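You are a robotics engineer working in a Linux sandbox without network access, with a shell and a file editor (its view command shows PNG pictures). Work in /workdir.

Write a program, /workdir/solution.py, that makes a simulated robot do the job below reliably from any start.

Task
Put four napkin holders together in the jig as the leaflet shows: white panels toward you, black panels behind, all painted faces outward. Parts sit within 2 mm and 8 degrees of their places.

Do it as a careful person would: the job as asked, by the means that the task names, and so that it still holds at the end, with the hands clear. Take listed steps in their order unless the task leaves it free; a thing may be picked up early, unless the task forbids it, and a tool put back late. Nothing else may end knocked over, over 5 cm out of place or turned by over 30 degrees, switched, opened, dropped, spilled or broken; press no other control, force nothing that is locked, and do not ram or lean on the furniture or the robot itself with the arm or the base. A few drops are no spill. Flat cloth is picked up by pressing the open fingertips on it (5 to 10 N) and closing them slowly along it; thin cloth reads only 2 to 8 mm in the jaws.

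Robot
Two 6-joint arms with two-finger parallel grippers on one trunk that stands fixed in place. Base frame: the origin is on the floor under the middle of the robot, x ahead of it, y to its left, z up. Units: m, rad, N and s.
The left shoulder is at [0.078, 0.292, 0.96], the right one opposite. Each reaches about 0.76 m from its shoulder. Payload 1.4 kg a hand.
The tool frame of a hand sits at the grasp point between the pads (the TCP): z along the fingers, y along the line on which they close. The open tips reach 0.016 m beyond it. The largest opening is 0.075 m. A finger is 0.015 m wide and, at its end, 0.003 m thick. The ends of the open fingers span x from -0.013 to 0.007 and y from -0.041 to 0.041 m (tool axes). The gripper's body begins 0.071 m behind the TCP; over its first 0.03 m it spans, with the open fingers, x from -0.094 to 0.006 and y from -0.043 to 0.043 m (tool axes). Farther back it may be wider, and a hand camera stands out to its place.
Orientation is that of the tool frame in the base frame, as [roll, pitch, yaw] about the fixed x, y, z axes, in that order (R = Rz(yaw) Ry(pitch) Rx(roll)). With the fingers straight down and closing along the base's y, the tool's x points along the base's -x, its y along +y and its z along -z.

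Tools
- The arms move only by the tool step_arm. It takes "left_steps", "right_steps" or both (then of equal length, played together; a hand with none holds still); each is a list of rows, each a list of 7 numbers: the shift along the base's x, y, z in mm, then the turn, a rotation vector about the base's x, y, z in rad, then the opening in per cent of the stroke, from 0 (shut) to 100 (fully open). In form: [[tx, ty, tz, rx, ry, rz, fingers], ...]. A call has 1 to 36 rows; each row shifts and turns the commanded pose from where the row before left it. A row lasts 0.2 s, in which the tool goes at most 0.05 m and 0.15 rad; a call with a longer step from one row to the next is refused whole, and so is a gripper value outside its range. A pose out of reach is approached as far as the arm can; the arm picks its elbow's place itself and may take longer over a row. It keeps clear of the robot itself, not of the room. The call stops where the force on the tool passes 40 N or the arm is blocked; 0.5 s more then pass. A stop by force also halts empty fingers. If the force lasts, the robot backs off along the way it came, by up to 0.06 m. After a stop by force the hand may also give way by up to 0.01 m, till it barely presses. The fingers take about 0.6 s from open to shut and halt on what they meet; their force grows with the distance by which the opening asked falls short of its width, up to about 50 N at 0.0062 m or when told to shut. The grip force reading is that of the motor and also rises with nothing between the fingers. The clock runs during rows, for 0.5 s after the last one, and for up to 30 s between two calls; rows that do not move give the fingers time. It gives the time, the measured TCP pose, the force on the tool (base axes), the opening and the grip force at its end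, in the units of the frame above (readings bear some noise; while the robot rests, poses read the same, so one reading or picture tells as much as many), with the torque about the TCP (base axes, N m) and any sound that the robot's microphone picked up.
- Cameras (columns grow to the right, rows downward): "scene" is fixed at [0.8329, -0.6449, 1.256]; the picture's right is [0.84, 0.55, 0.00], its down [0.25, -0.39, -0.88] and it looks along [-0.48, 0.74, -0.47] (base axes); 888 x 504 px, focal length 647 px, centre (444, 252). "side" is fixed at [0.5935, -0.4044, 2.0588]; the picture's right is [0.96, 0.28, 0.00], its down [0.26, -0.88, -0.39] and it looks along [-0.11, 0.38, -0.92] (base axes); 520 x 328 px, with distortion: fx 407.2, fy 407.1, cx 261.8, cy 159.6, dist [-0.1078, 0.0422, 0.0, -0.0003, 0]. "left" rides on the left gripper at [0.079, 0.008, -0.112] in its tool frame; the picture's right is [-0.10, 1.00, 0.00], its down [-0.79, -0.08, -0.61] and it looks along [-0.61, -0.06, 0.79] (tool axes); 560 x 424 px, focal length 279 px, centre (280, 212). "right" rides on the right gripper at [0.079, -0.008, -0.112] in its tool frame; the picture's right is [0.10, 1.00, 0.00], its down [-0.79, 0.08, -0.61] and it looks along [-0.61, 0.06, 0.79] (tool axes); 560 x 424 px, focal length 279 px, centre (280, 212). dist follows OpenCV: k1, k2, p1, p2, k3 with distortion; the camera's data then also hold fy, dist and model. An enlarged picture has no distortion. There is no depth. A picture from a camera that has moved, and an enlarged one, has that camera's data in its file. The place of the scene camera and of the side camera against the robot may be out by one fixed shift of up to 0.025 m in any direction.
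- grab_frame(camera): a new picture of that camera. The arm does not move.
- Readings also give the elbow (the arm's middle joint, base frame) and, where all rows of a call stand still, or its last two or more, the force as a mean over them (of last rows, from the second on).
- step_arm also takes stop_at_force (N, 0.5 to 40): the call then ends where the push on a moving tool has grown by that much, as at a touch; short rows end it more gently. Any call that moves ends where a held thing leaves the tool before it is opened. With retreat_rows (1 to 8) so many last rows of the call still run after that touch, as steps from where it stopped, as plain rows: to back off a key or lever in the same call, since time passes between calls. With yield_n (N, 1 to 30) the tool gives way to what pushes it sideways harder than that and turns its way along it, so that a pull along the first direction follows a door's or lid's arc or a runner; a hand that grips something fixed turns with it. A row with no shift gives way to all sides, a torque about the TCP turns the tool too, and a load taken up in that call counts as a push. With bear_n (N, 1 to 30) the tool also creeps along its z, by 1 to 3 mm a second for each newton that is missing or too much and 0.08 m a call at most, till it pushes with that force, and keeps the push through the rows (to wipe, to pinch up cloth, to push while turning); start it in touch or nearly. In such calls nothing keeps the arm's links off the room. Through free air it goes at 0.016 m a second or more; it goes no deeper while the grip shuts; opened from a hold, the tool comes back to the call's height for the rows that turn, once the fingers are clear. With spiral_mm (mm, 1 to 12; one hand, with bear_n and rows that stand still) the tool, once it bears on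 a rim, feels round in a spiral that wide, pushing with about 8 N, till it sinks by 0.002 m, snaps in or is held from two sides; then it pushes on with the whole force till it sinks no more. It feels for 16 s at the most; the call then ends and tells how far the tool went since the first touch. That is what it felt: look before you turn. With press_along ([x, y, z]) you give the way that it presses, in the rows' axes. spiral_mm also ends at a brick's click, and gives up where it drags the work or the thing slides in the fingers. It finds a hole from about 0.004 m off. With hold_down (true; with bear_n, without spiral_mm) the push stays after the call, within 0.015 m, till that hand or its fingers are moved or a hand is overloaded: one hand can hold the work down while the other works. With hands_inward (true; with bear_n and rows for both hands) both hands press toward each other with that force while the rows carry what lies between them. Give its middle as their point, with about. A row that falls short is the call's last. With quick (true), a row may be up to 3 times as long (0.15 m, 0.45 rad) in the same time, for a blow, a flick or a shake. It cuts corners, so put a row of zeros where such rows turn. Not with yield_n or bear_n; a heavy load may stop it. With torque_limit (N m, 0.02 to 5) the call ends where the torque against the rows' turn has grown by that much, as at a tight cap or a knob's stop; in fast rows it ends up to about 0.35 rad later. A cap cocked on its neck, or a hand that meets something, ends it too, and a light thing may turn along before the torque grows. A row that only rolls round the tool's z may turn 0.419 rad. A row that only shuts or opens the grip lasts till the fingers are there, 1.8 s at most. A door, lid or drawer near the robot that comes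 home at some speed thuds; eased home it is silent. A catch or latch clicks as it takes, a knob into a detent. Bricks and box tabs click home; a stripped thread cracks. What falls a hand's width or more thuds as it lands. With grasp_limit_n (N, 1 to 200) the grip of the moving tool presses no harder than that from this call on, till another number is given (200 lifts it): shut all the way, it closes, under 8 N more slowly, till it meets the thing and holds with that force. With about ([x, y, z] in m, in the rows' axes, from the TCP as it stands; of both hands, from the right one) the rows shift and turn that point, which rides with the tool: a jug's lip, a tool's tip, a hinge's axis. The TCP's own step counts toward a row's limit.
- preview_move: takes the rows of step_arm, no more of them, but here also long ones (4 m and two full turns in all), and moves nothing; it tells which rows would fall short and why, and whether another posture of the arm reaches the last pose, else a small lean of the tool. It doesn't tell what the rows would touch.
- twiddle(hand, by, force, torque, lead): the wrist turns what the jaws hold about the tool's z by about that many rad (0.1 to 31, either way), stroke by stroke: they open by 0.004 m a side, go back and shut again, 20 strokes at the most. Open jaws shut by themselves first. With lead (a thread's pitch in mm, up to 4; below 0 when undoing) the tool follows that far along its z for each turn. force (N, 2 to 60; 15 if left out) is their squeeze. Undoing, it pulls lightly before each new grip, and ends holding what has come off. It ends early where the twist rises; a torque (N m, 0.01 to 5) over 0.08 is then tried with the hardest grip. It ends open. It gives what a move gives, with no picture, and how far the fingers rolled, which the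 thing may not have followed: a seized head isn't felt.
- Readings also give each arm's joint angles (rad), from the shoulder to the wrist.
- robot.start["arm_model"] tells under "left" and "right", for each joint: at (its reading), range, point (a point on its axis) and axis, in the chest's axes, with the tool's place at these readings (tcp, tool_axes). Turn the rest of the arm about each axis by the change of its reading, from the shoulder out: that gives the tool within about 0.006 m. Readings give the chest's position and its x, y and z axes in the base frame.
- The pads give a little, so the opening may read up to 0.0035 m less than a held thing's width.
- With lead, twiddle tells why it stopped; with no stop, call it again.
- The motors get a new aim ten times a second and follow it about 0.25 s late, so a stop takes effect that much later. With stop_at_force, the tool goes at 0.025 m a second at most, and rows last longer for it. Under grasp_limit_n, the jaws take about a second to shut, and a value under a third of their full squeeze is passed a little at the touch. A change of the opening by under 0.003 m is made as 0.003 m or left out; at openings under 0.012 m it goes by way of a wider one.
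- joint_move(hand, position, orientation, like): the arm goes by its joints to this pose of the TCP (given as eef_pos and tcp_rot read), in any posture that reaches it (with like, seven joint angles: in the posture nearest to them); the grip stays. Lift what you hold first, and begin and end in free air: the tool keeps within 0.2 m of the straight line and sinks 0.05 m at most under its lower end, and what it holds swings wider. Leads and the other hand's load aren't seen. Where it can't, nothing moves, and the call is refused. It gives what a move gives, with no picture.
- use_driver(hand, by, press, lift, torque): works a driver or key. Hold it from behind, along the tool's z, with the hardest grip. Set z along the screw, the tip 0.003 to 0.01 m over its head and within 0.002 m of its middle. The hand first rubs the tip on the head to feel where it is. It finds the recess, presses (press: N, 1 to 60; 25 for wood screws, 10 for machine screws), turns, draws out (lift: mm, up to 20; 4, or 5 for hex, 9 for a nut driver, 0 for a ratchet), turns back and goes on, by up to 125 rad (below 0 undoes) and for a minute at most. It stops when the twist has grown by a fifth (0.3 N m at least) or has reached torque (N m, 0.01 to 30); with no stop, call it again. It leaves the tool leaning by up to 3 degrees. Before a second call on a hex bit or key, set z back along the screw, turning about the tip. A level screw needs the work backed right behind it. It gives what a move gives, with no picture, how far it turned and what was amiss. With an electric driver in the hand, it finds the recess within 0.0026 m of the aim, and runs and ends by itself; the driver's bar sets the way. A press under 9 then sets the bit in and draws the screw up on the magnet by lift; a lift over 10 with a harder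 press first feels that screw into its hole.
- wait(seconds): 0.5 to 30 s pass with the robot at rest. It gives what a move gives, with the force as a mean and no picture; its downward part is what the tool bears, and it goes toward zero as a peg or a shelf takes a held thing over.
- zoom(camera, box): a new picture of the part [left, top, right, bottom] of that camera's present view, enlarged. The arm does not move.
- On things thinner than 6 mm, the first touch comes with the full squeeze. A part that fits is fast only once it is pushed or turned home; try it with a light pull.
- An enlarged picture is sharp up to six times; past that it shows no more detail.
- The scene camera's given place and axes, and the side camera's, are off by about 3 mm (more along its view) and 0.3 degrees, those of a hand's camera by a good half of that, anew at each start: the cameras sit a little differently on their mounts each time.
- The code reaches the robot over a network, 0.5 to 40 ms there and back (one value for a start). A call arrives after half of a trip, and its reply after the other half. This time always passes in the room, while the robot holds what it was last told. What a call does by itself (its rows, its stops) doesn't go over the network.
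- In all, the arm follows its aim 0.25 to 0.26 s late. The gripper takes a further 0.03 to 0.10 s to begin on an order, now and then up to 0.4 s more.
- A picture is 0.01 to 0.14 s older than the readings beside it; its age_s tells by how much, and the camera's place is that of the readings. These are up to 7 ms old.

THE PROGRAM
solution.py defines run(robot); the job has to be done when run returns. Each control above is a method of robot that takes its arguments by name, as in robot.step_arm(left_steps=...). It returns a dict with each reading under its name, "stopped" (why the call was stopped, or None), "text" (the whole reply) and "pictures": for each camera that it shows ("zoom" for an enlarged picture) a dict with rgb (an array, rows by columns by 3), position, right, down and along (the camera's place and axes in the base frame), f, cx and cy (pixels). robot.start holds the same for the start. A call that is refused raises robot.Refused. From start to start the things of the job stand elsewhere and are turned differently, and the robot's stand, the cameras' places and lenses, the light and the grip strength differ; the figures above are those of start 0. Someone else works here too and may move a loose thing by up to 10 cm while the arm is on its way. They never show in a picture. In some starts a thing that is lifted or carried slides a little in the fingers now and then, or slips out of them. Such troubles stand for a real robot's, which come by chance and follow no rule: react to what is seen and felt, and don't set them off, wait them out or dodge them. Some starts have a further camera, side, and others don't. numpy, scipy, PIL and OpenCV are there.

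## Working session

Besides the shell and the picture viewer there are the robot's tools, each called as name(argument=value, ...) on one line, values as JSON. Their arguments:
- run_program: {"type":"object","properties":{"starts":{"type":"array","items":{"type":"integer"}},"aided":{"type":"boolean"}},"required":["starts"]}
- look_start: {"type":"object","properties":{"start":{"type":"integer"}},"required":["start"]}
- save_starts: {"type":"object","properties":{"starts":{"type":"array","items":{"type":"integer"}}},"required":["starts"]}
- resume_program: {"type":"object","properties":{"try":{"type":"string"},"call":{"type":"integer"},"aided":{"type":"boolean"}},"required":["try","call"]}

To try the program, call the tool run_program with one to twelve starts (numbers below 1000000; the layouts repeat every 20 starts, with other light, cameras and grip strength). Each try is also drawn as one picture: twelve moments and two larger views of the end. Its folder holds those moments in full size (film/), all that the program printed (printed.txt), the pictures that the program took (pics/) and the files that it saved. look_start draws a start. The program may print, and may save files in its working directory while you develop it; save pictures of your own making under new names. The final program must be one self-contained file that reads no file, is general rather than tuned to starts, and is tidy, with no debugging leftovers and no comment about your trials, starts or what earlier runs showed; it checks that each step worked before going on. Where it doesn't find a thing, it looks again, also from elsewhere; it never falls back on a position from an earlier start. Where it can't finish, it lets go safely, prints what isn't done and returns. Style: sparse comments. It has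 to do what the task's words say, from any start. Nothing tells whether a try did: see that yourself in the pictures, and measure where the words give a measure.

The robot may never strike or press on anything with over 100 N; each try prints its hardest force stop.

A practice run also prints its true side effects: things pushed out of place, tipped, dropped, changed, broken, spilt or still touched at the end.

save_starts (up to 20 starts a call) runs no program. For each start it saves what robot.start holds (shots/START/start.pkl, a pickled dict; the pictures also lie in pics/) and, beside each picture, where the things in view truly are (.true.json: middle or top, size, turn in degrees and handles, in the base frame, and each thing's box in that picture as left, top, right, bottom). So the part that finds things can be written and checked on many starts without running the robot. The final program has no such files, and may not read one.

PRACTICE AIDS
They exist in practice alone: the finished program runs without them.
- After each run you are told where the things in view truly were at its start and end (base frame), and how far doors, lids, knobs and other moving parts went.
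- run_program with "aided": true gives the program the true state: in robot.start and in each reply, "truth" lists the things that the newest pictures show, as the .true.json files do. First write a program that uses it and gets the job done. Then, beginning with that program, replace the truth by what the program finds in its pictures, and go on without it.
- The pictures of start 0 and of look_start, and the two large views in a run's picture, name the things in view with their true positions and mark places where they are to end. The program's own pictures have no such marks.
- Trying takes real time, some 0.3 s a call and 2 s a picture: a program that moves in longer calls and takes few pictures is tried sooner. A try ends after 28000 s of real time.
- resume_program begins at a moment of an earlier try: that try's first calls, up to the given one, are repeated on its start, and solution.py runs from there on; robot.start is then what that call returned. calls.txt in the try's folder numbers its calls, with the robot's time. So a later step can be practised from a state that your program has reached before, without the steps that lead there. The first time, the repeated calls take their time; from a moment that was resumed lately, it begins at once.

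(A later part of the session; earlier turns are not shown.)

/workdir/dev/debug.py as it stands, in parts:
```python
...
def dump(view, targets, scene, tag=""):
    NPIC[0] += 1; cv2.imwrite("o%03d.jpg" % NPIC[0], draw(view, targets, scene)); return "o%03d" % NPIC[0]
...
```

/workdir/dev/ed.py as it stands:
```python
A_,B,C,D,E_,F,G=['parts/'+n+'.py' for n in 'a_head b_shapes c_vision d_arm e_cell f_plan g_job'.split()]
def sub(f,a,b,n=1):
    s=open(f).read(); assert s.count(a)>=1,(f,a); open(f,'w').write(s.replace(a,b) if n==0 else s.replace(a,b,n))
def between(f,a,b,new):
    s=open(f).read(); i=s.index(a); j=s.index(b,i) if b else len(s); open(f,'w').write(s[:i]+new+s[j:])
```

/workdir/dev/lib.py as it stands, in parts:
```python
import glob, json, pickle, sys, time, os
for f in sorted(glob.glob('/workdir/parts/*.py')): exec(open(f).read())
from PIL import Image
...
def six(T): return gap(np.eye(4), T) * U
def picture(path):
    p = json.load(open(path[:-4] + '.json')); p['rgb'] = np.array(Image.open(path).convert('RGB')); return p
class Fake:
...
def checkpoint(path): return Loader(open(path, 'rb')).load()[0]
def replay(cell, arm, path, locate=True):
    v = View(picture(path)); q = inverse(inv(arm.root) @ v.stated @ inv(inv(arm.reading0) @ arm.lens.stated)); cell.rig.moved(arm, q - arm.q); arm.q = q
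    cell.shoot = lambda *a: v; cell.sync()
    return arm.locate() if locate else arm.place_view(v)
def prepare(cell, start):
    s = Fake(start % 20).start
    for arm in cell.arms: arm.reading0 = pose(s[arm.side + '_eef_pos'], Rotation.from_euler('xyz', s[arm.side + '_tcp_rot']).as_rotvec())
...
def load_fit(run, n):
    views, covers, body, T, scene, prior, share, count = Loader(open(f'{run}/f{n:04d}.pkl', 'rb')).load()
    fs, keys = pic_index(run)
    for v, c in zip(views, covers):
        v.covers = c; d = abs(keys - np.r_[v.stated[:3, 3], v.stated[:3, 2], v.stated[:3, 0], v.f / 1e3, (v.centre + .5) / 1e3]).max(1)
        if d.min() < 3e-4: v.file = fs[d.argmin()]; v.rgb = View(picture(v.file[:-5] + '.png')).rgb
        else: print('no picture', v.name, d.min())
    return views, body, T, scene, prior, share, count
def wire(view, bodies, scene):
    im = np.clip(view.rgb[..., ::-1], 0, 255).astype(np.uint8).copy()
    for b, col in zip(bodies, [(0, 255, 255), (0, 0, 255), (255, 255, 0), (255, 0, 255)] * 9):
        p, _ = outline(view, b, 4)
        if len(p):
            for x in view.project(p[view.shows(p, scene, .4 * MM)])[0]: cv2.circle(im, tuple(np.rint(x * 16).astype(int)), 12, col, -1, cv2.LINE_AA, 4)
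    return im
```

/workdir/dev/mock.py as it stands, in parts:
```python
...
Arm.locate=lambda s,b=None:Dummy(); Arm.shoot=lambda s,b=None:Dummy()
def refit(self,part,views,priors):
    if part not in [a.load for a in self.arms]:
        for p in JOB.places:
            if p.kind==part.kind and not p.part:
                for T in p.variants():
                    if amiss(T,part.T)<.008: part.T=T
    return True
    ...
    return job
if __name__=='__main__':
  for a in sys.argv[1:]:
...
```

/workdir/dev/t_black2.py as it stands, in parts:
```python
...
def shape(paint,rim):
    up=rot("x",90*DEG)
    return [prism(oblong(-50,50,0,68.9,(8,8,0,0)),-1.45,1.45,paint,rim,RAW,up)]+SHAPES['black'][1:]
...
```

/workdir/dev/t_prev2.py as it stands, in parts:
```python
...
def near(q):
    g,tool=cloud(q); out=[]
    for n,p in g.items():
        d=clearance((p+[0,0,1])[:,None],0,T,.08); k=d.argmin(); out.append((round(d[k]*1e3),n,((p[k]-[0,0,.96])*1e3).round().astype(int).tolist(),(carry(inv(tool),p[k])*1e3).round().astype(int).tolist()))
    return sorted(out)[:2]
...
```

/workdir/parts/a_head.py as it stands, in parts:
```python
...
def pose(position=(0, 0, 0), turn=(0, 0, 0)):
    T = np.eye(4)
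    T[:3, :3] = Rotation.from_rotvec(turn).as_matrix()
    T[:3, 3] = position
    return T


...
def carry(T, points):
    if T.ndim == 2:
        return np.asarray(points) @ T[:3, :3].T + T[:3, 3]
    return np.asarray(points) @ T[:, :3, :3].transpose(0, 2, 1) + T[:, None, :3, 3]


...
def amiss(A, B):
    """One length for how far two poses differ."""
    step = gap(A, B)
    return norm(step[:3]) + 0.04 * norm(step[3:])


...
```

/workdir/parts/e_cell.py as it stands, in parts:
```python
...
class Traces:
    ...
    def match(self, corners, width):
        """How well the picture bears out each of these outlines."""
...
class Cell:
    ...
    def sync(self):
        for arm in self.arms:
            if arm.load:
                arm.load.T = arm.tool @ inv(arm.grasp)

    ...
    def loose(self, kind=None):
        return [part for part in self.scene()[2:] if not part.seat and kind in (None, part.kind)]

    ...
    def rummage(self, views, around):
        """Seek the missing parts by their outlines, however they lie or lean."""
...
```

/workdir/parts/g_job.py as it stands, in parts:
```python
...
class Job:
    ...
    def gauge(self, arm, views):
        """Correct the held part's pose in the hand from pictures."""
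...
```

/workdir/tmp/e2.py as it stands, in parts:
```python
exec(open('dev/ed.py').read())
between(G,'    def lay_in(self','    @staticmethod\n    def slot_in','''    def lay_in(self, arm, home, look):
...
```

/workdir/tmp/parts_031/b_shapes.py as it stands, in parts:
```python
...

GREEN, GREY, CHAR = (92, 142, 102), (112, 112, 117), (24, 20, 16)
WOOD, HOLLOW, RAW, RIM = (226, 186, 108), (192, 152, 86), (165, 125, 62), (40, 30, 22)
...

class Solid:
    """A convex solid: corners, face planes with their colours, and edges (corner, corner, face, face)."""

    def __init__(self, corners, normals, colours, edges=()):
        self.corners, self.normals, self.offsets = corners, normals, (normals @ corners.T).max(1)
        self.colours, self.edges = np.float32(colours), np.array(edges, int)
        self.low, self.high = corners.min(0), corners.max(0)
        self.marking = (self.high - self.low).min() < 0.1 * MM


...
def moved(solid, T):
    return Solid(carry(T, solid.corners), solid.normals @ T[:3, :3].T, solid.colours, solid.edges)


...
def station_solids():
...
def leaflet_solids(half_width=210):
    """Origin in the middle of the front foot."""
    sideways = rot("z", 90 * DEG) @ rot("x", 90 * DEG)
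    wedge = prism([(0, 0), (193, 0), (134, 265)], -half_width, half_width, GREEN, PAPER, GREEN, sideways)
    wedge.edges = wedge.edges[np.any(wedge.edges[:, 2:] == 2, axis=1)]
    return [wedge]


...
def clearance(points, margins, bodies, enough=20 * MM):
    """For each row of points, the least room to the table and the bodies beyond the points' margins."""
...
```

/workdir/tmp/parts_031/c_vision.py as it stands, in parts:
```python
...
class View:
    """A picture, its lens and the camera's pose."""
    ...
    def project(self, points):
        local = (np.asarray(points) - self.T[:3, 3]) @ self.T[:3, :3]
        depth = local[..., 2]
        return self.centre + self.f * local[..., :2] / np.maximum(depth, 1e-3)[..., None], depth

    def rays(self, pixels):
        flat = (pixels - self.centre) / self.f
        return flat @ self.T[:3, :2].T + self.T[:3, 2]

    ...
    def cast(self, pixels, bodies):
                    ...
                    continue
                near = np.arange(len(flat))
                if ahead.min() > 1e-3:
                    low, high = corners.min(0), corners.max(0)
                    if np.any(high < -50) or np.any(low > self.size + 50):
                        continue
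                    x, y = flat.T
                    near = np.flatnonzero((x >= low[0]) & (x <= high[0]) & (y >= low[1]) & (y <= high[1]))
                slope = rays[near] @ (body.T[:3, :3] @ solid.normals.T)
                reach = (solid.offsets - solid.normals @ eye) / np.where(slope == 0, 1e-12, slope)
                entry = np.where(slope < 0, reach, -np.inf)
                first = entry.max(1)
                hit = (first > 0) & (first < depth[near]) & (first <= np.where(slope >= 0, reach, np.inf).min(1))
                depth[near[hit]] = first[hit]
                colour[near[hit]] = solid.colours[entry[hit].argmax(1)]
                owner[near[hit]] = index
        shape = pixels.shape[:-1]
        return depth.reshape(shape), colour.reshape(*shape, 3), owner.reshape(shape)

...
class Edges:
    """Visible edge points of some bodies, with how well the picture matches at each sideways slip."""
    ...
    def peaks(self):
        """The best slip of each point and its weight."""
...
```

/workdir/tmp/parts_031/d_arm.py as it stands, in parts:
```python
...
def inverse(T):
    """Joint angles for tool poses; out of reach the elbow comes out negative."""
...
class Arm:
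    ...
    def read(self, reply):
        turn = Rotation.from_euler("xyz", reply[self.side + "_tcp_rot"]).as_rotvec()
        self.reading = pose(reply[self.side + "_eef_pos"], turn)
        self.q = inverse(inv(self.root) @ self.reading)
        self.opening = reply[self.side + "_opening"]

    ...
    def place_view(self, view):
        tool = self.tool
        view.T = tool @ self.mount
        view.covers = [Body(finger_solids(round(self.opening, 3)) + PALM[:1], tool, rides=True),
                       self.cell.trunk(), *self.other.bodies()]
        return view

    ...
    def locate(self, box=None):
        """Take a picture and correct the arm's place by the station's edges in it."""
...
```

```bash
cd /workdir && sed -i 's/def refit(self,part,views,priors):/def refit(self,part,views,priors,others=()):/' dev/mock.py && grep -nE "SETBACK|HAND_OVER|PICK|HOLD" runs/031_start117/log.txt | sed -n 1,60p | cut -c1-150; grep -n "o506\|o510\|o514\|o522" runs/031_start117/log.txt | cut -c1-200
```

```text
177: 281.9 c81 PICK left base 
197: 297.6 c99 HOLD left [   1.02   -0.07   12.19    0.14 -173.24    0.09] [0.26  inf 0.23 1.43]
230: 321.9 c116 PICK left base 
246: 339.9 c130 HOLD left [ 12.83   0.01  12.07 172.63   0.26 -50.74] [ inf 0.13 0.14]
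282: 366.0 c148 PICK right base 
303: 394.9 c168 HOLD right [ -0.05  -0.16  12.18 179.94  -0.2   -0.3 ] [inf inf]
320: 415.5 c180 PICK left base 
340: 444.8 c199 HOLD left [ -3.36  -0.02  12.17  -0.03 167.12  -0.4 ] [0.15 0.17]
376: 467.0 c217 PICK right base 
394: 495.5 c234 HOLD right [-30.93  -1.04   8.67  -0.   126.09  -0.04] [inf]
409: 512.9 c244 PICK left base 
421: 535.8 c252 PICK left base 
436: 545.8 c265 HOLD left [  1.22   0.02  11.16 179.6    0.01 -10.65] [0.22]
475: 569.5 c284 PICK left black 
495: 589.4 c303 HOLD left [ -1.36   0.    53.69  -0.   120.39  -0.  ] [inf inf]
497: 589.4 c303 HAND_OVER left 
514: 630.2 c320 HOLD right [  36.83    0.     10.41  135.18   -0.   -118.85] [inf inf]
516: 630.2 c320 HAND_OVER right 
535: 674.1 c339 HOLD left [ -0.4    0.    56.69 179.6   -0.   -11.93] [0.28  inf]
579: 720.9 c366 PICK left black 
599: 754.5 c386 HOLD left [  0.18   0.    55.97  -0.   127.58  -0.  ] [inf]
601: 754.5 c386 HAND_OVER left 
617: 794.3 c402 HOLD right [  38.64    0.     12.3  -109.66   -0.    142.74] [inf]
619: 794.3 c402 HAND_OVER right 
637: 836.0 c421 HOLD left [  -1.73    0.     56.94 -176.51    0.     35.29] [0.26]
692: 884.4 c453 PICK left white 
714: 915.2 c469 HOLD left [  -0.44    0.     57.8     0.   -172.51    0.  ] [0.56  inf]
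767: 960.5 c503 PICK left white 
781: 994.1 c518 HOLD left [ -0.63   0.    56.21   0.   157.6   -0.  ] [0.21]
841:1037.4 c550 PICK left black 
864:1069.6 c573 HOLD left [  0.19   0.    56.16   0.   127.39  -0.  ] [inf inf]
866:1069.6 c573 HAND_OVER left 
882:1110.2 c590 HOLD right [  38.71    0.      9.48  142.72   -0.   -109.69] [inf inf]
884:1110.2 c590 HAND_OVER right 
901:1148.9 c606 HOLD left [  1.2    0.    56.23 180.     0.     0.03] [0.32  inf]
943:1201.1 c632 PICK right black 
966:1241.8 c655 HOLD right [ -38.1     0.     57.77 -166.42    0.    -68.59] [inf]
968:1241.8 c655 HAND_OVER right 
978:1268.1 c664 SETBACK the black part is not to be made out in the hand
979:1268.1 c664 HOLD right [ -38.1     0.     57.77 -166.42    0.    -68.59] [inf]
981:1268.1 c664 HAND_OVER right 
991:1290.3 c673 SETBACK the black part is not to be made out in the hand
992:1290.3 c673 HOLD right [ -38.1     0.     57.77 -166.42    0.    -68.59] [inf]
994:1290.3 c673 HAND_OVER right 
1002:1311.3 c681 SETBACK the black part is not to be made out in the hand
1003:1311.3 c681 HOLD right [ -38.1     0.     57.77 -166.42    0.    -68.59] [inf]
1005:1311.3 c681 HAND_OVER right 
1013:1333.1 c689 SETBACK the black part is not to be made out in the hand
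1014:1333.1 c689 HOLD right [ -38.1     0.     57.77 -166.42    0.    -68.59] [inf]
1016:1333.1 c689 HAND_OVER right 
1024:1354.3 c697 SETBACK the black part is not to be made out in the hand
1045:1381.0 c708 PICK left black 
1060:1410.6 c723 HOLD left [ 11.36 -16.42  34.49 -89.15 -15.32  15.28] [inf]
1062:1410.6 c723 HAND_OVER left 
1076:1440.2 c736 HOLD right [-37.48   0.    42.14 155.64  -0.    90.42] [inf]
1078:1440.2 c736 HAND_OVER right 
1093:1479.1 c752 HOLD left [ 25.01   0.    55.99 178.49   0.   -23.25] [0.24]
1156:1534.5 c786 PICK left white 
1178:1568.0 c808 HOLD left [ -0.11   0.    57.02  -0.   179.98   0.  ] [0.31 1.29]
1239:1613.1 c839 PICK left white 
976:1268.1 c664   fit black ['l664z'] 0.04 11 moved [ 6.14 -1.25  1.09 -0.13  1.4   1.7 ] at [108.76 -45.49 162.97 -11.78 -49.54 161.81] o506
989:1290.3 c673   fit black ['l673z'] 0.07 21 moved [ 5.71 -1.29 -0.1   0.6   2.89  2.69] at [103.49 -70.83 149.53   9.82 -61.01 158.06] o510
1000:1311.3 c681   fit black ['l681z'] 0.04 13 moved [ 1.87 -1.67  1.69  1.05  2.31  2.66] at [117.15 -60.77 200.7   -3.84 -59.3  157.72] o514
1022:1354.3 c697   fit black ['l697z'] 0.02 6 moved [-0.57 -2.54  3.08 -0.51 -1.61 -1.51] at [ 154.75 -111.67  181.08  -15.08  -48.51  148.72] o522
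```

```bash
cd /workdir && cat > dev/t_swivel.py <<'E'
exec(open('dev/lib.py').read())
run='runs/031_start117'; ims=[]
job=checkpoint(run+'/k0655.pkl'); cell=job.cell; arm=cell.arms[1]; grasp=arm.grasp
for n in (506,510,514,518,522):
    views,body,T,scene,prior,share,count=load_fit(run,n)
    tool=T@grasp; body.T=T
    class A: pass
    a=A(); a.tool=tool; a.load=body
    cell.scene=lambda *w:[b for b in scene if b is not body]
    t=time.time()
    try: job.gauge(a,views); print(n,six(a.grasp),time.time()-t)
    except Setback as e: print(n,e,time.time()-t)
    ims.append(wire(views[0],[body],cell.scene()+[body]))
cv2.imwrite('v/m.png',np.hstack([cv2.resize(i,None,fx=.6,fy=.6) for i in ims]))
E
OMP_NUM_THREADS=1 python3 dev/t_swivel.py
```

```text
506 [-43.43   1.39  61.74 143.77  -0.35 108.02] 0.9313139915466309
510 [-43.29   1.48  62.22 143.69  -0.46 107.97] 0.8852553367614746
514 [ -42.11    1.43   61.05 -144.02    0.24 -107.79] 0.8663313388824463
518 [-42.28   0.16  59.96 143.61  -0.16 108.08] 1.101639747619629
522 [ -43.17    1.53   61.69 -143.74    0.65 -108.23] 0.9680485725402832
```

```bash
cd /workdir && dev/lg.sh runs/031_start111 "cam|SETBACK|PICK" 346 440 130 | head -50; ls runs/031_start111/pics | wc -l; ls runs/031_start111/pics | head -8; cat dev/lg.sh; ls runs/023_start115 | grep "^k" | tail -3;  dev/lg.sh runs/023_start115 "cam|SETBACK|PICK" 440 520 130 | head -50
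```

```text
 658.9 c346 cam l346z 0.89 313 [-0.09 -0.52 -0.8 0.05 0.1 0.02] o254
 658.9 c346 PICK left black 
 664.5 c349 cam l349 0.88 83 [0.21 -0.84 -0.61 -0.1 -0.07 -0.47] o256
 666.0 c352 cam l352 0.89 88 [0.8 -0.92 -0.79 0.24 -0.09 -0.04] o258
 666.9 c354 cam l354 0.85 86 [0.28 -0. -0.06 0.13 -0.11 -0.02] o259
 669.3 c356 cam l356 0.57 86 [0.24 0.77 -0.26 0.05 -0.18 -0.01] o260
 674.3 c359 SETBACK a black part is no longer where it was
 697.7 c365 cam r365 0.77 154 [0.69 0.15 -1.57 -0.22 0.18 0.29] o261
 699.8 c367 cam r367 0.88 244 [-2.21 1.11 -0.13 -0.01 0.12 0.15] o262
 704.6 c370 cam r370 0.82 206 [0.68 -0.23 -1.5 -0.2 -0.08 -0.05] o271
 708.8 c373 cam r373 0.70 155 [-2.17 1.96 -0.84 -0.07 0.18 0.42] o272
 735.6 c380 cam l380 0.87 284 [-0.17 -1.24 0.08 0.06 0.05 0.08] o273
 759.3 c385 cam r385 0.92 319 [0.16 -0.13 0.12 -0.09 -0.32 -0.07] o274
 775.4 c389 cam l389 0.59 185 [-0.31 0.68 0.98 0.39 -0.26 -0.01] o275
 783.1 c392 cam l392 0.89 314 [-0.12 0.46 -1.53 0.23 0.26 0.15] o288
 803.0 c398 cam l398 0.76 269 [1.17 0.45 -1.68 0.26 -0.75 -0.02] o309
 815.6 c402 cam r402 0.95 279 [-0.61 0.57 -1.43 -0.17 -0.44 0.01] o310
 829.1 c406 cam l406 0.80 182 [0.27 0.54 -0.54 0.31 -0.44 -0.08] o319
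 843.4 c411 cam r411 1.00 42 [0.01 -0.1 0.18 0.08 0.12 -0.03] o324
 852.7 c413 SETBACK a black part is not to be found
 867.1 c416 cam l416 0.98 209 [-0.27 0.35 -1.22 0.11 0.29 0.09] o325
 884.0 c420 cam l420 0.74 86 [0.06 -0.23 0.18 -0.2 -0.44 0.19] o326
 890.4 c422 cam l422 0.85 291 [0.01 1.24 -1.39 0.32 0.16 0.22] o327
 904.5 c426 cam l426 0.55 208 [0.8 0.64 0.58 0.29 0.2 -0.41] o336
 904.5 c426 cam l426 0.55 208 [1.02 0.73 0.75 0.29 0.27 -0.46] o337
 904.5 c426 cam l426 0.55 208 [1.19 0.9 0.77 0.25 0.32 -0.5] o338
 914.1 c429 cam l429 0.82 204 [-0. -0.04 -1.77 0.16 -0.68 -0.07] o359
 937.8 c437 cam r437 0.88 130 [1.93 -0.42 -2.14 -0.16 -0.36 -0.03] o368
640
000_left.json
000_left.png
000_right.json
000_right.png
000_scene.json
000_scene.png
000_side.json
000_side.png
#!/bin/bash
# dev/lg.sh run pattern [from_call to_call] [width]
sed -e 's/  */ /g' -e 's/\[ /[/g' -e 's/ \]/]/g' -e 's/np.float64//g' $1/log.txt | awk -v a=${3:-0} -v b=${4:-99999} '{c=substr($2,2)+0; if(c>=a&&c<=b)print}' | grep -E "$2" | cut -c1-${5:-160}
k0428.pkl
k0439.pkl
k0453.pkl
 822.5 c443 cam r443 0.96 203 [0.13 0.21 0.09 0.23 -0.27 -0.28] o305
 834.9 c447 cam l447 1.00 17 [-0.5 0.67 -0.26 0.15 0.15 0.11] o306
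 851.2 c453 SETBACK the black part is not to be made out in the hand
 881.5 c460 cam r460 0.99 227 [0.19 0.23 -1.21 -0.18 0.11 -0.02] o311
 884.0 c462 cam r462 0.98 188 [0.29 0.49 0.07 0. -0.01 -0.13] o312
 884.9 c464 cam r464 0.99 181 [-0.48 0.05 -0.07 -0.02 -0.03 0.01] o313
 893.1 c469 cam r469 0.68 135 [-1.06 0.23 -0.93 0.02 -0.25 0.18] o314
 911.7 c475 cam l475 0.78 330 [0.41 0.75 0.79 0.17 -0.27 0.15] o315
 931.0 c481 cam r481 0.98 276 [-0.71 0.47 0.77 -0.07 -0.12 -0.2] o328
 948.0 c486 cam l486 0.83 359 [-0.05 0.51 1.14 0.04 -0.33 0.17] o329
 965.2 c491 cam r491 0.78 188 [0.71 0.97 -0.91 0.15 -0.29 -0.15] o330
 981.0 c496 cam l496 0.87 248 [0.32 0.08 1.1 -0.1 -0.39 0.05] o331
 999.5 c500 cam r500 0.83 200 [-0.82 0.38 -0.1 -0.21 -0.16 -0.05] o332
1017.8 c506 cam l506 0.60 76 [1. -0.24 -0.26 0.1 -0.27 0.1] o333
1032.2 c511 cam r511 0.98 251 [-0.16 -0.41 1.8 0.13 0.06 -0.12] o338
1038.7 c514 cam r514 0.85 206 [0.42 -0.42 -0.42 -0.11 -0.18 -0.04] o339
1045.5 c516 cam r516 0.71 158 [0.64 1.71 -1.87 0.26 -0.26 -0.34] o340
1053.3 c518 cam r518 0.99 82 [-1.59 0.09 1.3 0.18 0.41 0.31] o341
```

```bash
cd /workdir && cat >> dev/lib.py <<'E'
def pics_by_call(run):
    import re
    names = sorted({n for n in re.findall(r"\b([lrs]\d+z?)\b", open(f'{run}/log.txt').read())}, key=lambda n: int(n.strip('lrsz')))
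    fs = [f for f in sorted(glob.glob(f'{run}/pics/*.png')) if not os.path.basename(f).startswith('000')]
    assert len(names) == len(fs), (len(names), len(fs))
    return dict(zip(names, fs))
E
cat > dev/t_rum.py <<'E'
exec(open('dev/lib.py').read())
def go(run,k,names,gone,around):
    job=checkpoint(f'{run}/k{k:04d}.pkl'); cell=job.cell; prepare(cell,int(run.split('start')[1])); P=pics_by_call(run)
    for a in cell.arms: a.barred=[]; a.load=None; a.q=a.rest.copy()
    cell.parts.remove(gone(cell)); views=[]
    for n in names:
        arm=cell.arms['lr'.index(n[0])]; arm.other.q=arm.other.rest.copy()
        v=replay(cell,arm,P[n]); print(n,v.placed,six(v.T)[:3]); views.append(v)
    t=time.time(); before=list(cell.parts); cell.rummage(views,np.array(around)); new=[p for p in cell.parts if p not in before]
    print('%.1fs'%(time.time()-t),[(p.kind,six(p.T)) for p in new])
    return np.hstack([wire(v,new,cell.scene()) for v in views])
if __name__=='__main__':
    a=go('runs/031_start111',346,['r365','r367','r370','r373'],lambda c:max(c.loose('black'),key=lambda p:p.T[1,3]),[.23,.07,0])
    b=go('runs/023_start115',453,['r469','l475','r481','l486'],lambda c:[p for p in c.parts if not p.racked and not p.seat][0],[0,-.1,0])
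    cv2.imwrite('v/m.png',cv2.resize(np.vstack([a,b]),None,fx=.75,fy=.75))
E
OMP_NUM_THREADS=1 python3 dev/t_rum.py
```

```text
r365 False [266.62  17.34  88.36]
r367 True [ 289.8  -120.35  254.88]
r370 True [ 253.5  -107.7   288.34]
r373 False [270.53  14.99 114.59]
13.0s []
r469 False [-38.5  -38.59 345.28]
l475 True [ 76.27  45.03 150.64]
r481 False [ -26.37 -384.62   42.54]
l486 False [ 81.49  67.82 103.61]
11.2s []
```

```bash
cd /workdir && python3 - <<'E'
exec(open('dev/lib.py').read())
P=pics_by_call('runs/031_start111')
print([(k,os.path.basename(v)) for k,v in list(P.items())[:12]])
print([(k,os.path.basename(P[k])) for k in ['r365','r367','r370','r373','l380']])
E
ls runs/031_start111/pics | tail -5; sed -n 355,375p runs/031_start111/calls.txt | cut -c1-120
```

```text
[('s1', '001_scene.png'), ('r5', '007_right.png'), ('r6z', '008_zoom.png'), ('r7', '009_right.png'), ('l12', '016_left.png'), ('l13z', '017_zoom.png'), ('l14', '018_left.png'), ('r21', '027_right.png'), ('l26', '034_left.png'), ('r32', '042_right.png'), ('r33z', '043_zoom.png'), ('r35z', '045_zoom.png')]
[('r365', '273_zoom.png'), ('r367', '280_right.png'), ('r370', '282_right.png'), ('r373', '284_right.png'), ('l380', '285_zoom.png')]
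987_left.png
990_left.json
990_left.png
997_right.json
997_right.png
355 669.3 s step_arm
356 669.3 s grab_frame
357 670.7 s step_arm
358 672.3 s step_arm
359 674.3 s step_arm
360 682.0 s step_arm
361 684.9 s step_arm
362 692.7 s step_arm
363 696.8 s step_arm
364 697.7 s step_arm
365 697.7 s grab_frame
366 699.8 s step_arm
367 699.8 s grab_frame
368 703.7 s step_arm
369 704.6 s step_arm
370 704.7 s grab_frame
371 707.9 s step_arm
372 708.8 s step_arm
373 708.8 s grab_frame
374 717.0 s step_arm
375 721.3 s step_arm
```

```bash
cd /workdir && sed -i "s|fs = \[f for f in sorted(glob.glob(f'{run}/pics/\*.png')) if|fs = [f for f in sorted(glob.glob(f'{run}/pics/*.png'), key=lambda f: int(os.path.basename(f).split('_')[0])) if|" dev/lib.py && OMP_NUM_THREADS=1 python3 dev/t_rum.py
```

```text
r365 False [247.07  -4.58 229.93]
r367 True [303.35 -32.33 257.68]
r370 True [192.99 -26.63 278.95]
r373 False [356.08 -60.6  290.63]
8.8s []
r469 False [-115.37 -237.32  188.87]
l475 False [-166.6  -130.41  226.3 ]
r481 False [ 121.08 -147.88  202.15]
l486 False [-187.51  -46.32  220.53]
12.9s []
```

```bash
cd /workdir && python3 - <<'E'
exec(open('dev/lib.py').read())
for s in (0,5,11,15):
    st=Fake(s).start
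    for side in('left','right'):
        r=pose(st[side+'_eef_pos'],Rotation.from_euler('xyz',st[side+'_tcp_rot']).as_rotvec())
        print(s,side,six(inv(r)@View(st['pictures'][side]).stated))
E
python3 - <<'E'
import os
os.chdir('/workdir')
exec(open('dev/lib.py').read())
job=checkpoint('runs/031_start111/k0346.pkl')
for a in job.cell.arms: print(six(a.mount))
print(open('runs/031_start111/pics/000_left.json').read()[:500]); print(Fake(11).start['pictures']['left']['position'])
E
```

```text
0 left [  78.76    7.99 -112.88  -28.32  -31.38   91.7 ]
0 right [  79.24   -7.57 -111.84  -30.49  -27.76   81.  ]
5 left [  78.89    7.85 -112.95  -28.33  -31.2    91.78]
5 right [  78.58   -8.07 -111.82  -30.49  -27.59   81.05]
11 left [  79.      7.82 -112.83  -28.39  -31.26   91.77]
11 right [  79.25   -8.06 -112.05  -30.52  -27.69   81.18]
15 left [  79.37    7.93 -112.73  -28.33  -31.44   91.74]
15 right [  79.17   -8.09 -111.88  -30.48  -27.77   81.1 ]
[  79.59    7.14 -111.85  -28.54  -31.33   91.69]
[  82.62   -7.93 -116.94  -30.64  -27.72   80.98]
{"position": [0.228, 0.1395, 1.0711], "right": [0.0996, 0.995, -0.0025], "down": [0.7875, -0.0774, 0.6114], "along": [0.6081, -0.0629, -0.7913], "f": 278.9, "cx": 280.0, "cy": 212.0, "age_s": 0.05}
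[0.28 0.23 1.07]
```

```bash
cd /workdir && cat >> dev/lib.py <<'E'
def prepare(cell, start):
    s = Fake(start % 20).start
    for arm in cell.arms: arm.nominal = inv(pose(s[arm.side + '_eef_pos'], Rotation.from_euler('xyz', s[arm.side + '_tcp_rot']).as_rotvec())) @ View(s['pictures'][arm.side]).stated
def replay(cell, arm, path, locate=True):
    v = View(picture(path)); q = inverse(inv(arm.root) @ v.stated @ inv(arm.nominal)); cell.rig.moved(arm, q - arm.q); arm.q = q
    cell.shoot = lambda *a: v; cell.sync()
    return arm.locate() if locate else arm.place_view(v)
E
OMP_NUM_THREADS=1 python3 dev/t_rum.py
```

```text
r365 True [239.49 -23.34 262.61]
r367 True [300.48 -42.91 255.54]
r370 True [193.69 -23.98 279.81]
r373 True [343.87 -71.59 306.22]
8.2s []
r469 True [ -69.26 -155.12  270.11]
l475 True [-104.27 -146.99  275.02]
r481 True [  51.08 -149.82  282.19]
l486 True [-128.59  -64.02  272.73]
7.8s []
```

View /workdir/v/m.png

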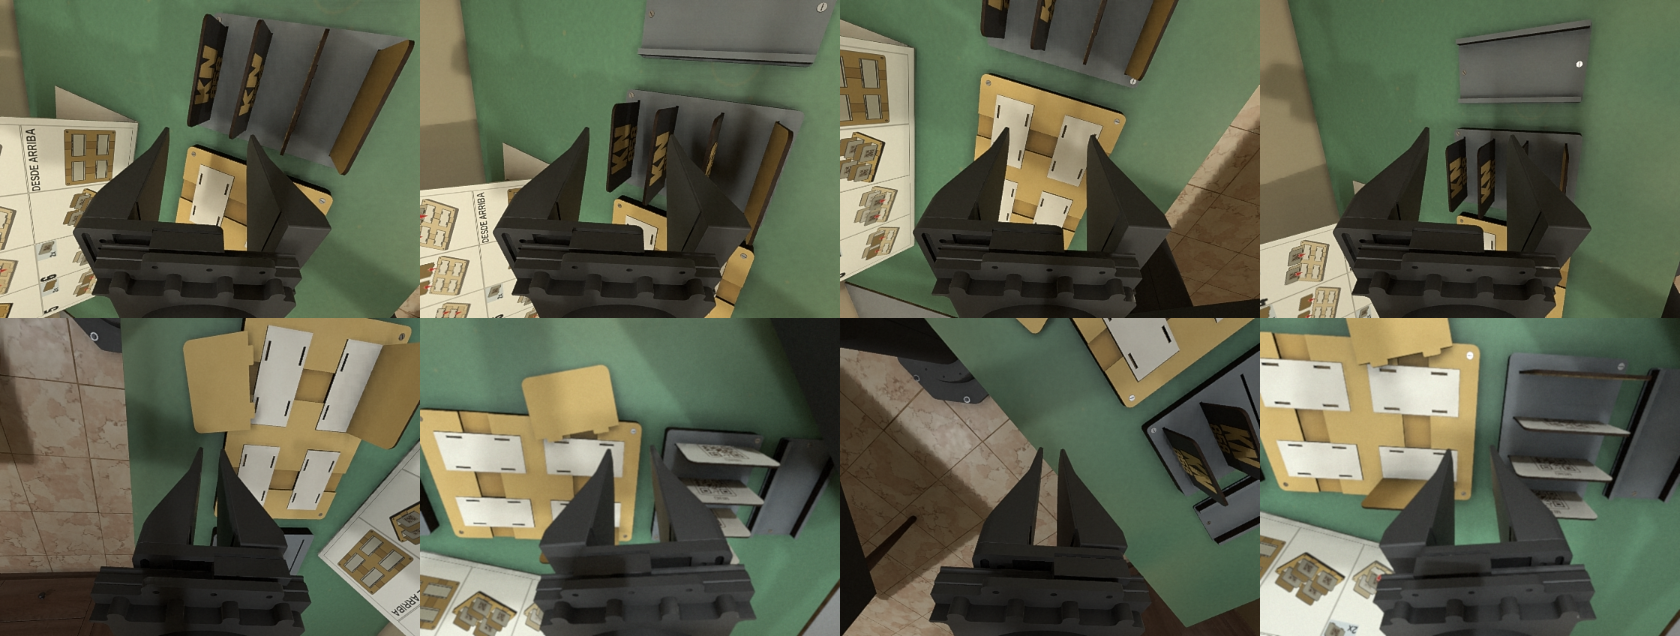

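```bash
cd /workdir && cat > dev/t_rum2.py <<'E'
exec(open('dev/t_rum.py').read().split("if __name__")[0])
_fb=fit_body; _lr=looks_right; _ol=outlines; IMS=[]
def fit_body(v,p,s,pr):
    r=_fb(v,p,s,pr); print('     fit',six(p.T),'%.2f %d'%(r.share,r.count), 'clear %.1f'%(1e3*clearance(carry(p.T,p.skin)[None],0,s)[0])); return r
def outlines(traces,half,spots):
    ims=[cv2.cvtColor(np.uint8(255*t.maps[5].max(0)),cv2.COLOR_GRAY2BGR) for t in traces]; IMS.append(ims)
    for k,T in enumerate(_ol(traces,half,spots)):
        c=carry(T,np.array([(1,1,0),(-1,1,0),(-1,-1,0),(1,-1,0)])*half)
        print('  cand',six(T),[round(float(t.match(c[None],5)[0]),2) for t in traces])
        for im,t in zip(ims,traces): cv2.polylines(im,[np.int32(t.view.project(c)[0])],True,[(0,0,255),(0,255,0),(255,0,0),(0,255,255),(255,0,255)][k],1)
        yield T
a=go('runs/031_start111',346,['r365','r367','r370','r373'],lambda c:max(c.loose('black'),key=lambda p:p.T[1,3]),[.23,.07,0])
b=go('runs/023_start115',453,['r469','l475','r481','l486'],lambda c:[p for p in c.parts if not p.racked and not p.seat][0],[0,-.1,0])
cv2.imwrite('v/m.png',cv2.resize(np.vstack([np.hstack(i) for i in IMS]),None,fx=.8,fy=.8))
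E
OMP_NUM_THREADS=1 python3 dev/t_rum2.py
```

```text
r365 True [239.49 -23.34 262.61]
r367 True [300.48 -42.91 255.54]
r370 True [193.69 -23.98 279.81]
r373 True [343.87 -71.59 306.22]
  cand [217.91  87.99  43.73 -47.08 -50.38 -80.13] [1.0, 0.99, 0.56, 0.99]
  cand [226.33  84.13  49.24 -51.42  38.56  67.15] [1.0, 1.0, 0.49, 1.0]
  cand [225.12  79.59  58.34 -56.66 -28.37 -44.58] [1.0, 1.0, 0.5, 0.98]
  cand [223.43  73.56  68.41 -34.17  67.09 112.12] [1.0, 1.0, 0.46, 0.99]
  cand [212.86  81.95  53.02 -57.55 -29.72 -48.48] [0.99, 1.0, 0.47, 0.96]
8.8s []
r469 True [ -69.26 -155.12  270.11]
l475 True [-104.27 -146.99  275.02]
r481 True [  51.08 -149.82  282.19]
l486 True [-128.59  -64.02  272.73]
  cand [ -48.3  -113.51   11.4    -3.45   17.49 -166.58] [0.86, 0.84, 0.38, 0.51]
     fit [ -42.64 -140.97    7.76   16.58 -105.5  -134.29] 0.53 107 clear 1.3
     fit [ -42.72 -140.97    7.86   17.01 -105.58 -134.55] 0.51 104 clear 1.1
     fit [-58.15 -80.51  22.19 102.41   8.51  13.5 ] 0.58 122 clear 0.8
     fit [-58.17 -80.55  22.3  102.43   8.4   13.57] 0.54 111 clear 0.8
8.3s []
```

View /workdir/v/m.png

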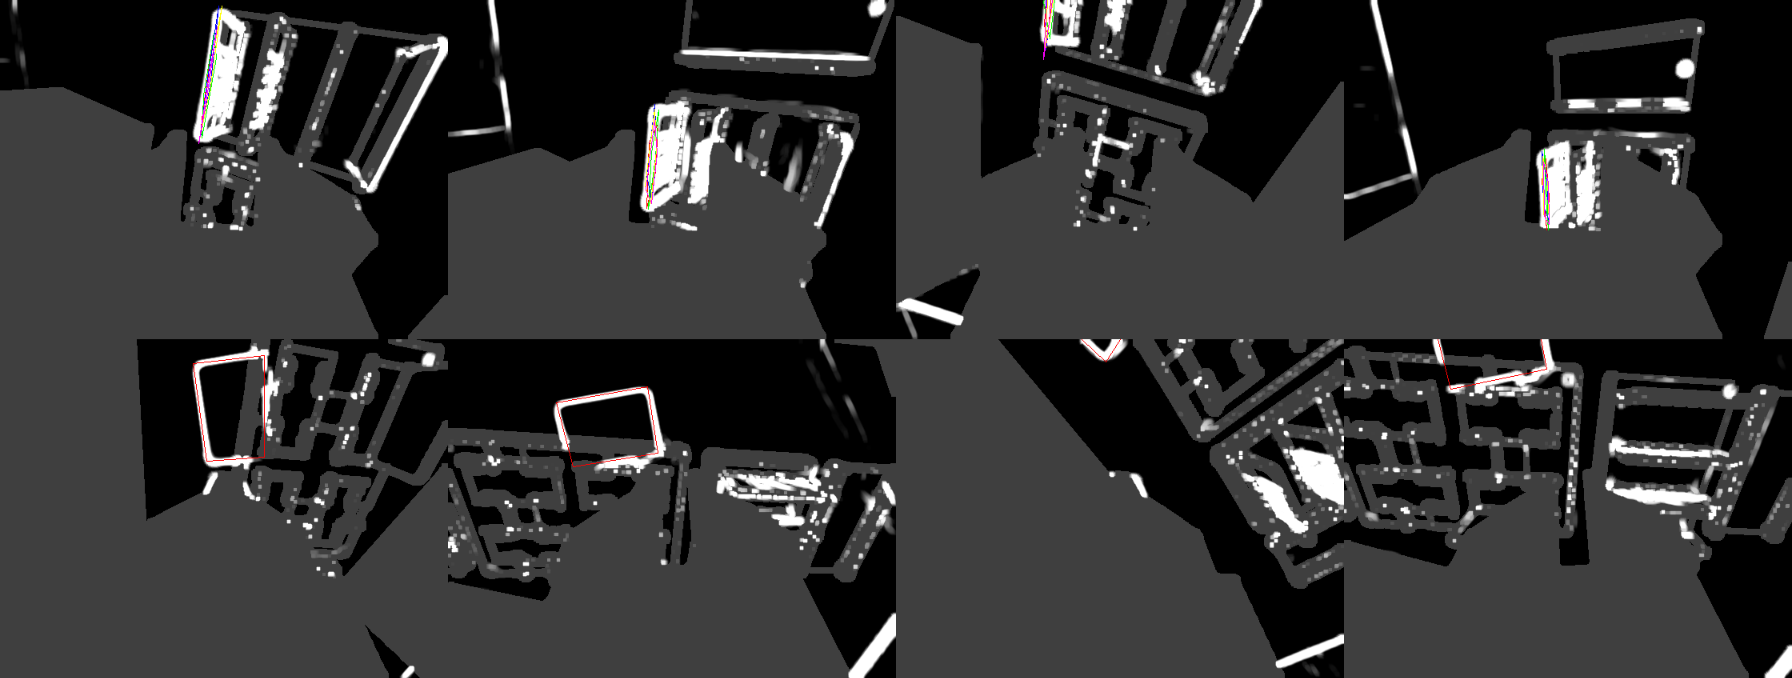

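```bash
cd /workdir && cat >> dev/lib.py <<'E'
def draw(view, targets, scene, spacing=5):
    im = np.clip(view.rgb[..., ::-1], 0, 255).astype(np.uint8).copy(); im = cv2.resize(im, None, fx=3, fy=3, interpolation=cv2.INTER_CUBIC)
    e = Edges(view, targets, scene, 3, spacing)
    if len(e.points):
        for p, a, b in zip(e.pixels, *e.peaks()):
            cv2.circle(im, tuple(np.rint((p * 3 + 1) * 16).astype(int)), 32, (255, 255, 0) if b > .3 and abs(a) < 1 else (255, 0, 0) if b > .3 else (0, 0, 255), -1, cv2.LINE_AA, 4)
    return im
def crop(im, view, body, size=480):
    c = view.project(carry(body.T, body.corners).mean(0))[0] * 3; x, y = np.clip(c - size / 2, 0, np.array(im.shape[1::-1]) - size).astype(int)
    return im[y:y + size, x:x + size]
E
cat > dev/t_rum3.py <<'E'
exec(open('dev/t_rum.py').read().split("if __name__")[0])
_fb=fit_body; IMS=[]
def fit_body(v,p,s,pr):
    r=_fb(v,p,s,pr); print('     fit',six(p.T),'%.2f %d'%(r.share,r.count)); IMS.append(np.hstack([crop(draw(x,[p],s+[p]),x,p) for x in v])); return r
b=go('runs/023_start115',453,['r469','l475','l486'],lambda c:[p for p in c.parts if not p.racked and not p.seat][0],[0,-.1,0])
cv2.imwrite('v/m.png',np.vstack(IMS[1:4:2]))
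E
OMP_NUM_THREADS=1 python3 dev/t_rum3.py
```

```text
r469 True [ -69.22 -155.13  270.16]
l475 True [-104.19 -146.98  275.  ]
l486 True [-128.35  -64.2   272.32]
     fit [-57.8  -80.54  22.29 102.9    8.85  13.05] 0.56 112
     fit [-57.81 -80.5   22.36 102.7    8.75  13.16] 0.53 104
     fit [ -42.41 -140.97    5.16   15.59  -94.51 -141.98] 0.44 93
     fit [ -42.42 -140.95    5.48   15.89  -94.54 -142.12] 0.44 93
6.6s []
```

View /workdir/v/m.png

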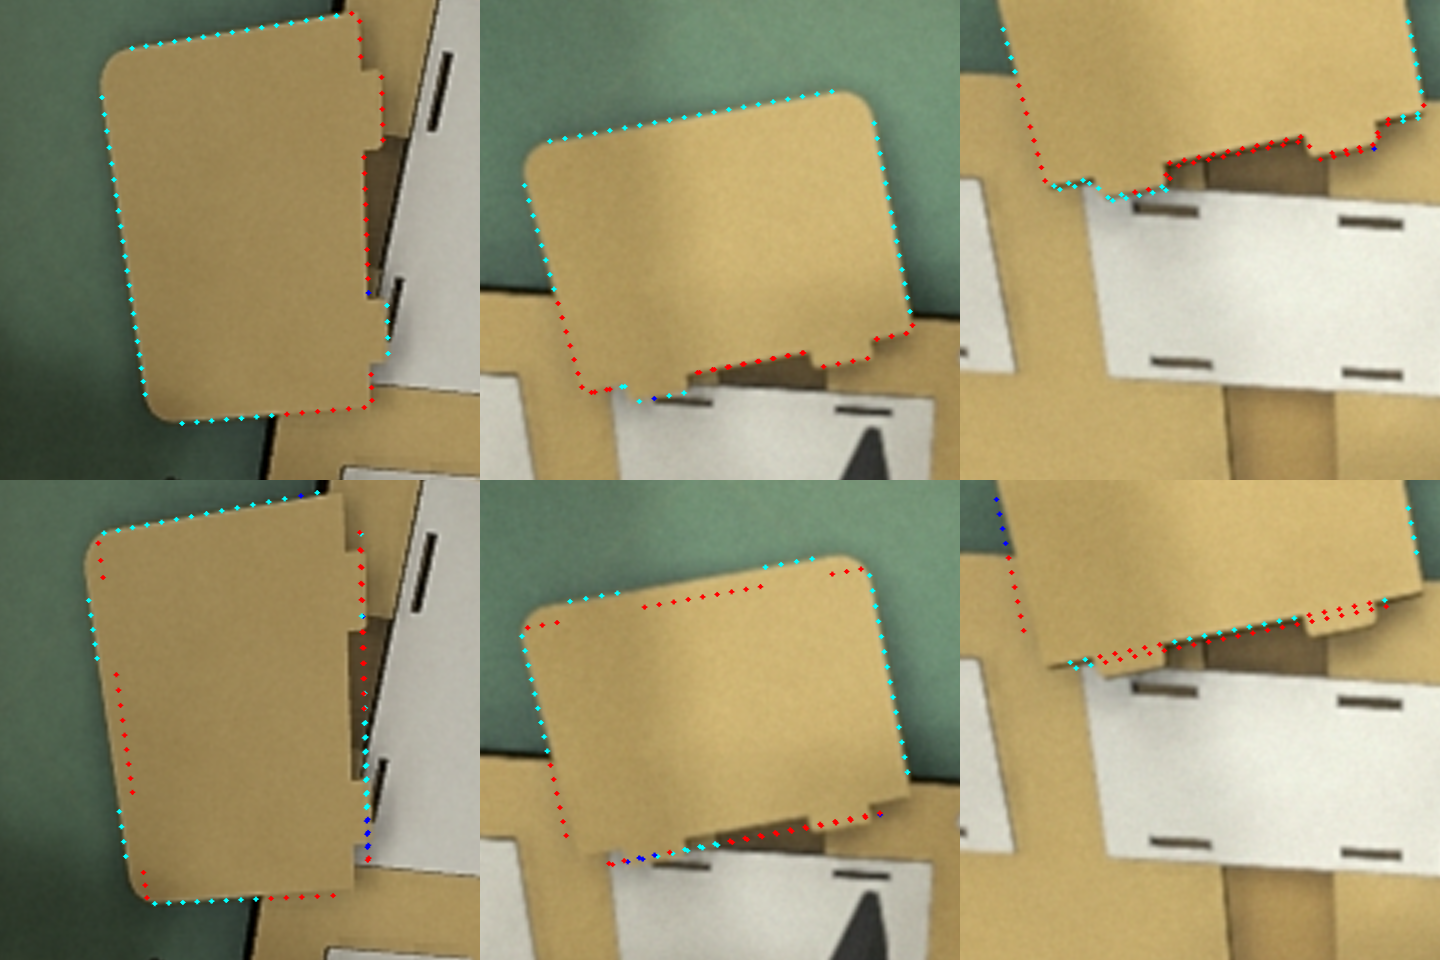

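```bash
cd /workdir && grep -n "RAW\|PAINT\|PAPER\|RIM" parts/*.py | cut -c1-170; for r in runs/031_start* runs/027_start*; do grep -A12 "PICK" $r/log.txt | grep -E "fit (black|white) \['[lr][0-9]+z'\]" | awk '{print $4,$6,$7}'; done | sort | awk '{printf "%s:%s/%s ",substr($1,1,1),$2,$3}'
```

```text
parts/b_shapes.py:5:WOOD, HOLLOW, RAW, RIM = (226, 186, 108), (192, 152, 86), (165, 125, 62), (40, 30, 22)
parts/b_shapes.py:6:WHITE, SLOT, PAPER, METAL = (235, 230, 215), (45, 40, 32), (225, 222, 210), (50, 48, 45)
parts/b_shapes.py:7:PAINT = {"white": (175, 168, 148), "black": (54, 52, 48)}
parts/b_shapes.py:99:    return [prism(oblong(-50, 50, -25.1, 25.1), -5.1, 0, WHITE, CHAR, RAW)] + slots
parts/b_shapes.py:105:    tabs = [prism(oblong(x - 9, x + 9, -5.1, 0), -1.45, 1.45, RAW, RAW, RAW, upright) for x in (-28, 28)]
parts/b_shapes.py:106:    return [prism(oblong(-50, 50, 0, 68.9, (8, 8, 0, 0)), -1.45, 1.45, PAINT[colour], RIM, RAW, upright)] + tabs
parts/b_shapes.py:112:    wedge = prism([(0, 0), (193, 0), (134, 265)], -half_width, half_width, GREEN, PAPER, GREEN, sideways)
parts/e_cell.py:281:            score = likeness(view.sample(pixels) * balanced(view), GREEN, PAPER) * (view.cast(pixels, view.covers)[2] < 0)
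parts/e_cell.py:357:            for face, colour in zip(FACES[kind], (PAINT.get(kind, WHITE), RAW)):
b:0.55/53 b:0.56/51 b:0.57/43 b:0.58/55 b:0.69/66 b:0.72/81 b:0.73/85 b:0.73/85 b:0.74/87 b:0.77/78 b:0.79/222 b:0.79/77 b:0.79/81 b:0.79/97 b:0.80/100 b:0.80/70 b:0.80/78 b:0.81/73 b:0.82/78 b:0.82/80 b:0.82/82 b:0.82/87 b:0.83/84 b:0.84/79 b:0.84/83 b:0.84/86 b:0.85/76 b:0.85/82 b:0.85/90 b:0.85/93 b:0.86/76 b:0.86/80 b:0.86/85 b:0.86/85 b:0.87/77 b:0.88/80 b:0.91/309 b:0.94/304 b:0.96/271 w:0.88/101 w:0.90/104 w:0.93/109 w:0.96/128 w:0.97/111 w:0.98/115 w:0.99/108 w:0.99/109 w:0.99/109 w:0.99/111 w:0.99/114 w:0.99/128 w:0.99/133 w:0.99/136 w:0.99/141 w:0.99/142 w:1.00/110 w:1.00/111 w:1.00/112 w:1.00/115 w:1.00/115 w:1.00/115 w:1.00/115 w:1.00/116 w:1.00/117 w:1.00/117 w:1.00/120 w:1.00/122 w:1.00/125 w:1.00/125 w:1.00/132 w:1.00/135 
```

```bash
cd /workdir && cp -r parts tmp/parts_033 && python3 - <<'E'
exec(open('dev/ed.py').read())
between(B,'GREEN, GREY','\n\nclass Solid','''# Colours as they look on a face that is turned up; upright faces are shaded.
GREEN, GREY, CHAR = (92, 142, 102), (112, 112, 117), (30, 27, 24)
WOOD, HOLLOW, RIM = (226, 186, 108), (192, 152, 86), (46, 36, 28)
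WHITE, SLOT, PAPER, METAL = (235, 230, 215), (45, 40, 32), (255, 255, 250), (62, 62, 62)
PAINT = {"base": WHITE, "white": (238, 238, 230), "black": (72, 72, 72)}
SHADE = np.float32([0.735, 0.7, 0.63])
''')
sub(B,'WHITE, CHAR, RAW)','WHITE, CHAR, WOOD)')
sub(B,'RAW, RAW, RAW, upright','WOOD, WOOD, WOOD, upright')
sub(B,'RIM, RAW, upright','RIM, WOOD, upright')
sub(E_,'(PAINT.get(kind, WHITE), RAW)','(PAINT[kind], WOOD)')
sub(E_,'GREEN, PAPER) * (view','GREEN, WHITE) * (view')
sub(C,'''                slope = rays[near] @ (body.T[:3, :3] @ solid.normals.T)
''','''                normals = body.T[:3, :3] @ solid.normals.T
                slope = rays[near] @ normals
''')
sub(C,'''                colour[near[hit]] = solid.colours[entry[hit].argmax(1)]
''','''                light = SHADE + (1 - SHADE) * np.maximum(normals[2, :, None], 0)
                colour[near[hit]] = (light * solid.colours)[entry[hit].argmax(1)]
''')
E
cat > dev/t_reg.py <<'E'
import sys
PARTS=sys.argv[1]
exec(open('dev/lib.py').read().replace('/workdir/parts/',PARTS+'/'))
out=[]
for run in sorted(glob.glob('runs/031_start*')):
    fs=sorted(glob.glob(run+'/f*.pkl'))[::9]
    for f in fs[:32]:
        views,body,T,scene,prior,share,count=load_fit(run,int(f[-8:-4]))
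        if not all(hasattr(v,'file') for v in views): continue
        for b in scene+[body]:
            if hasattr(b,'kind'): b.solids=SHAPES[b.kind]
        scene[0].solids=station_solids(); scene[1].solids=leaflet_solids()
        body.T=T; r=fit_body(views,body,scene,prior); out.append((f,body.kind,r.share,r.count,body.T))
pickle.dump(out,open('tmp/reg_%s.pkl'%os.path.basename(PARTS),'wb'))
E
(OMP_NUM_THREADS=1 python3 dev/t_reg.py tmp/parts_033 >/dev/null & OMP_NUM_THREADS=1 python3 dev/t_reg.py parts > /dev/null; wait)
python3 - <<'E'
exec(open('dev/lib.py').read())
a,b=[pickle.load(open(f'tmp/reg_{n}.pkl','rb')) for n in('parts_033','parts')]
for kind in SHAPES:
    p=[(x,y) for x,y in zip(a,b) if x[1]==kind and x[2]>.45]
    d=np.array([[y[2]-x[2],y[3]-x[3],amiss(x[4],y[4])*1e3] for x,y in p])
    print(kind,len(p),d.mean(0).round(3),d.min(0),d.max(0))
E
```

```text
base 103 [0.   0.14 0.28] [ -0.11 -36.     0.  ] [ 0.11 42.    5.68]
white 19 [0.01 0.74 0.08] [-0.02 -6.    0.  ] [0.04 7.   0.28]
black 23 [-0.   -3.96  0.31] [ -0.11 -23.     0.  ] [ 0.11 13.    2.84]
```

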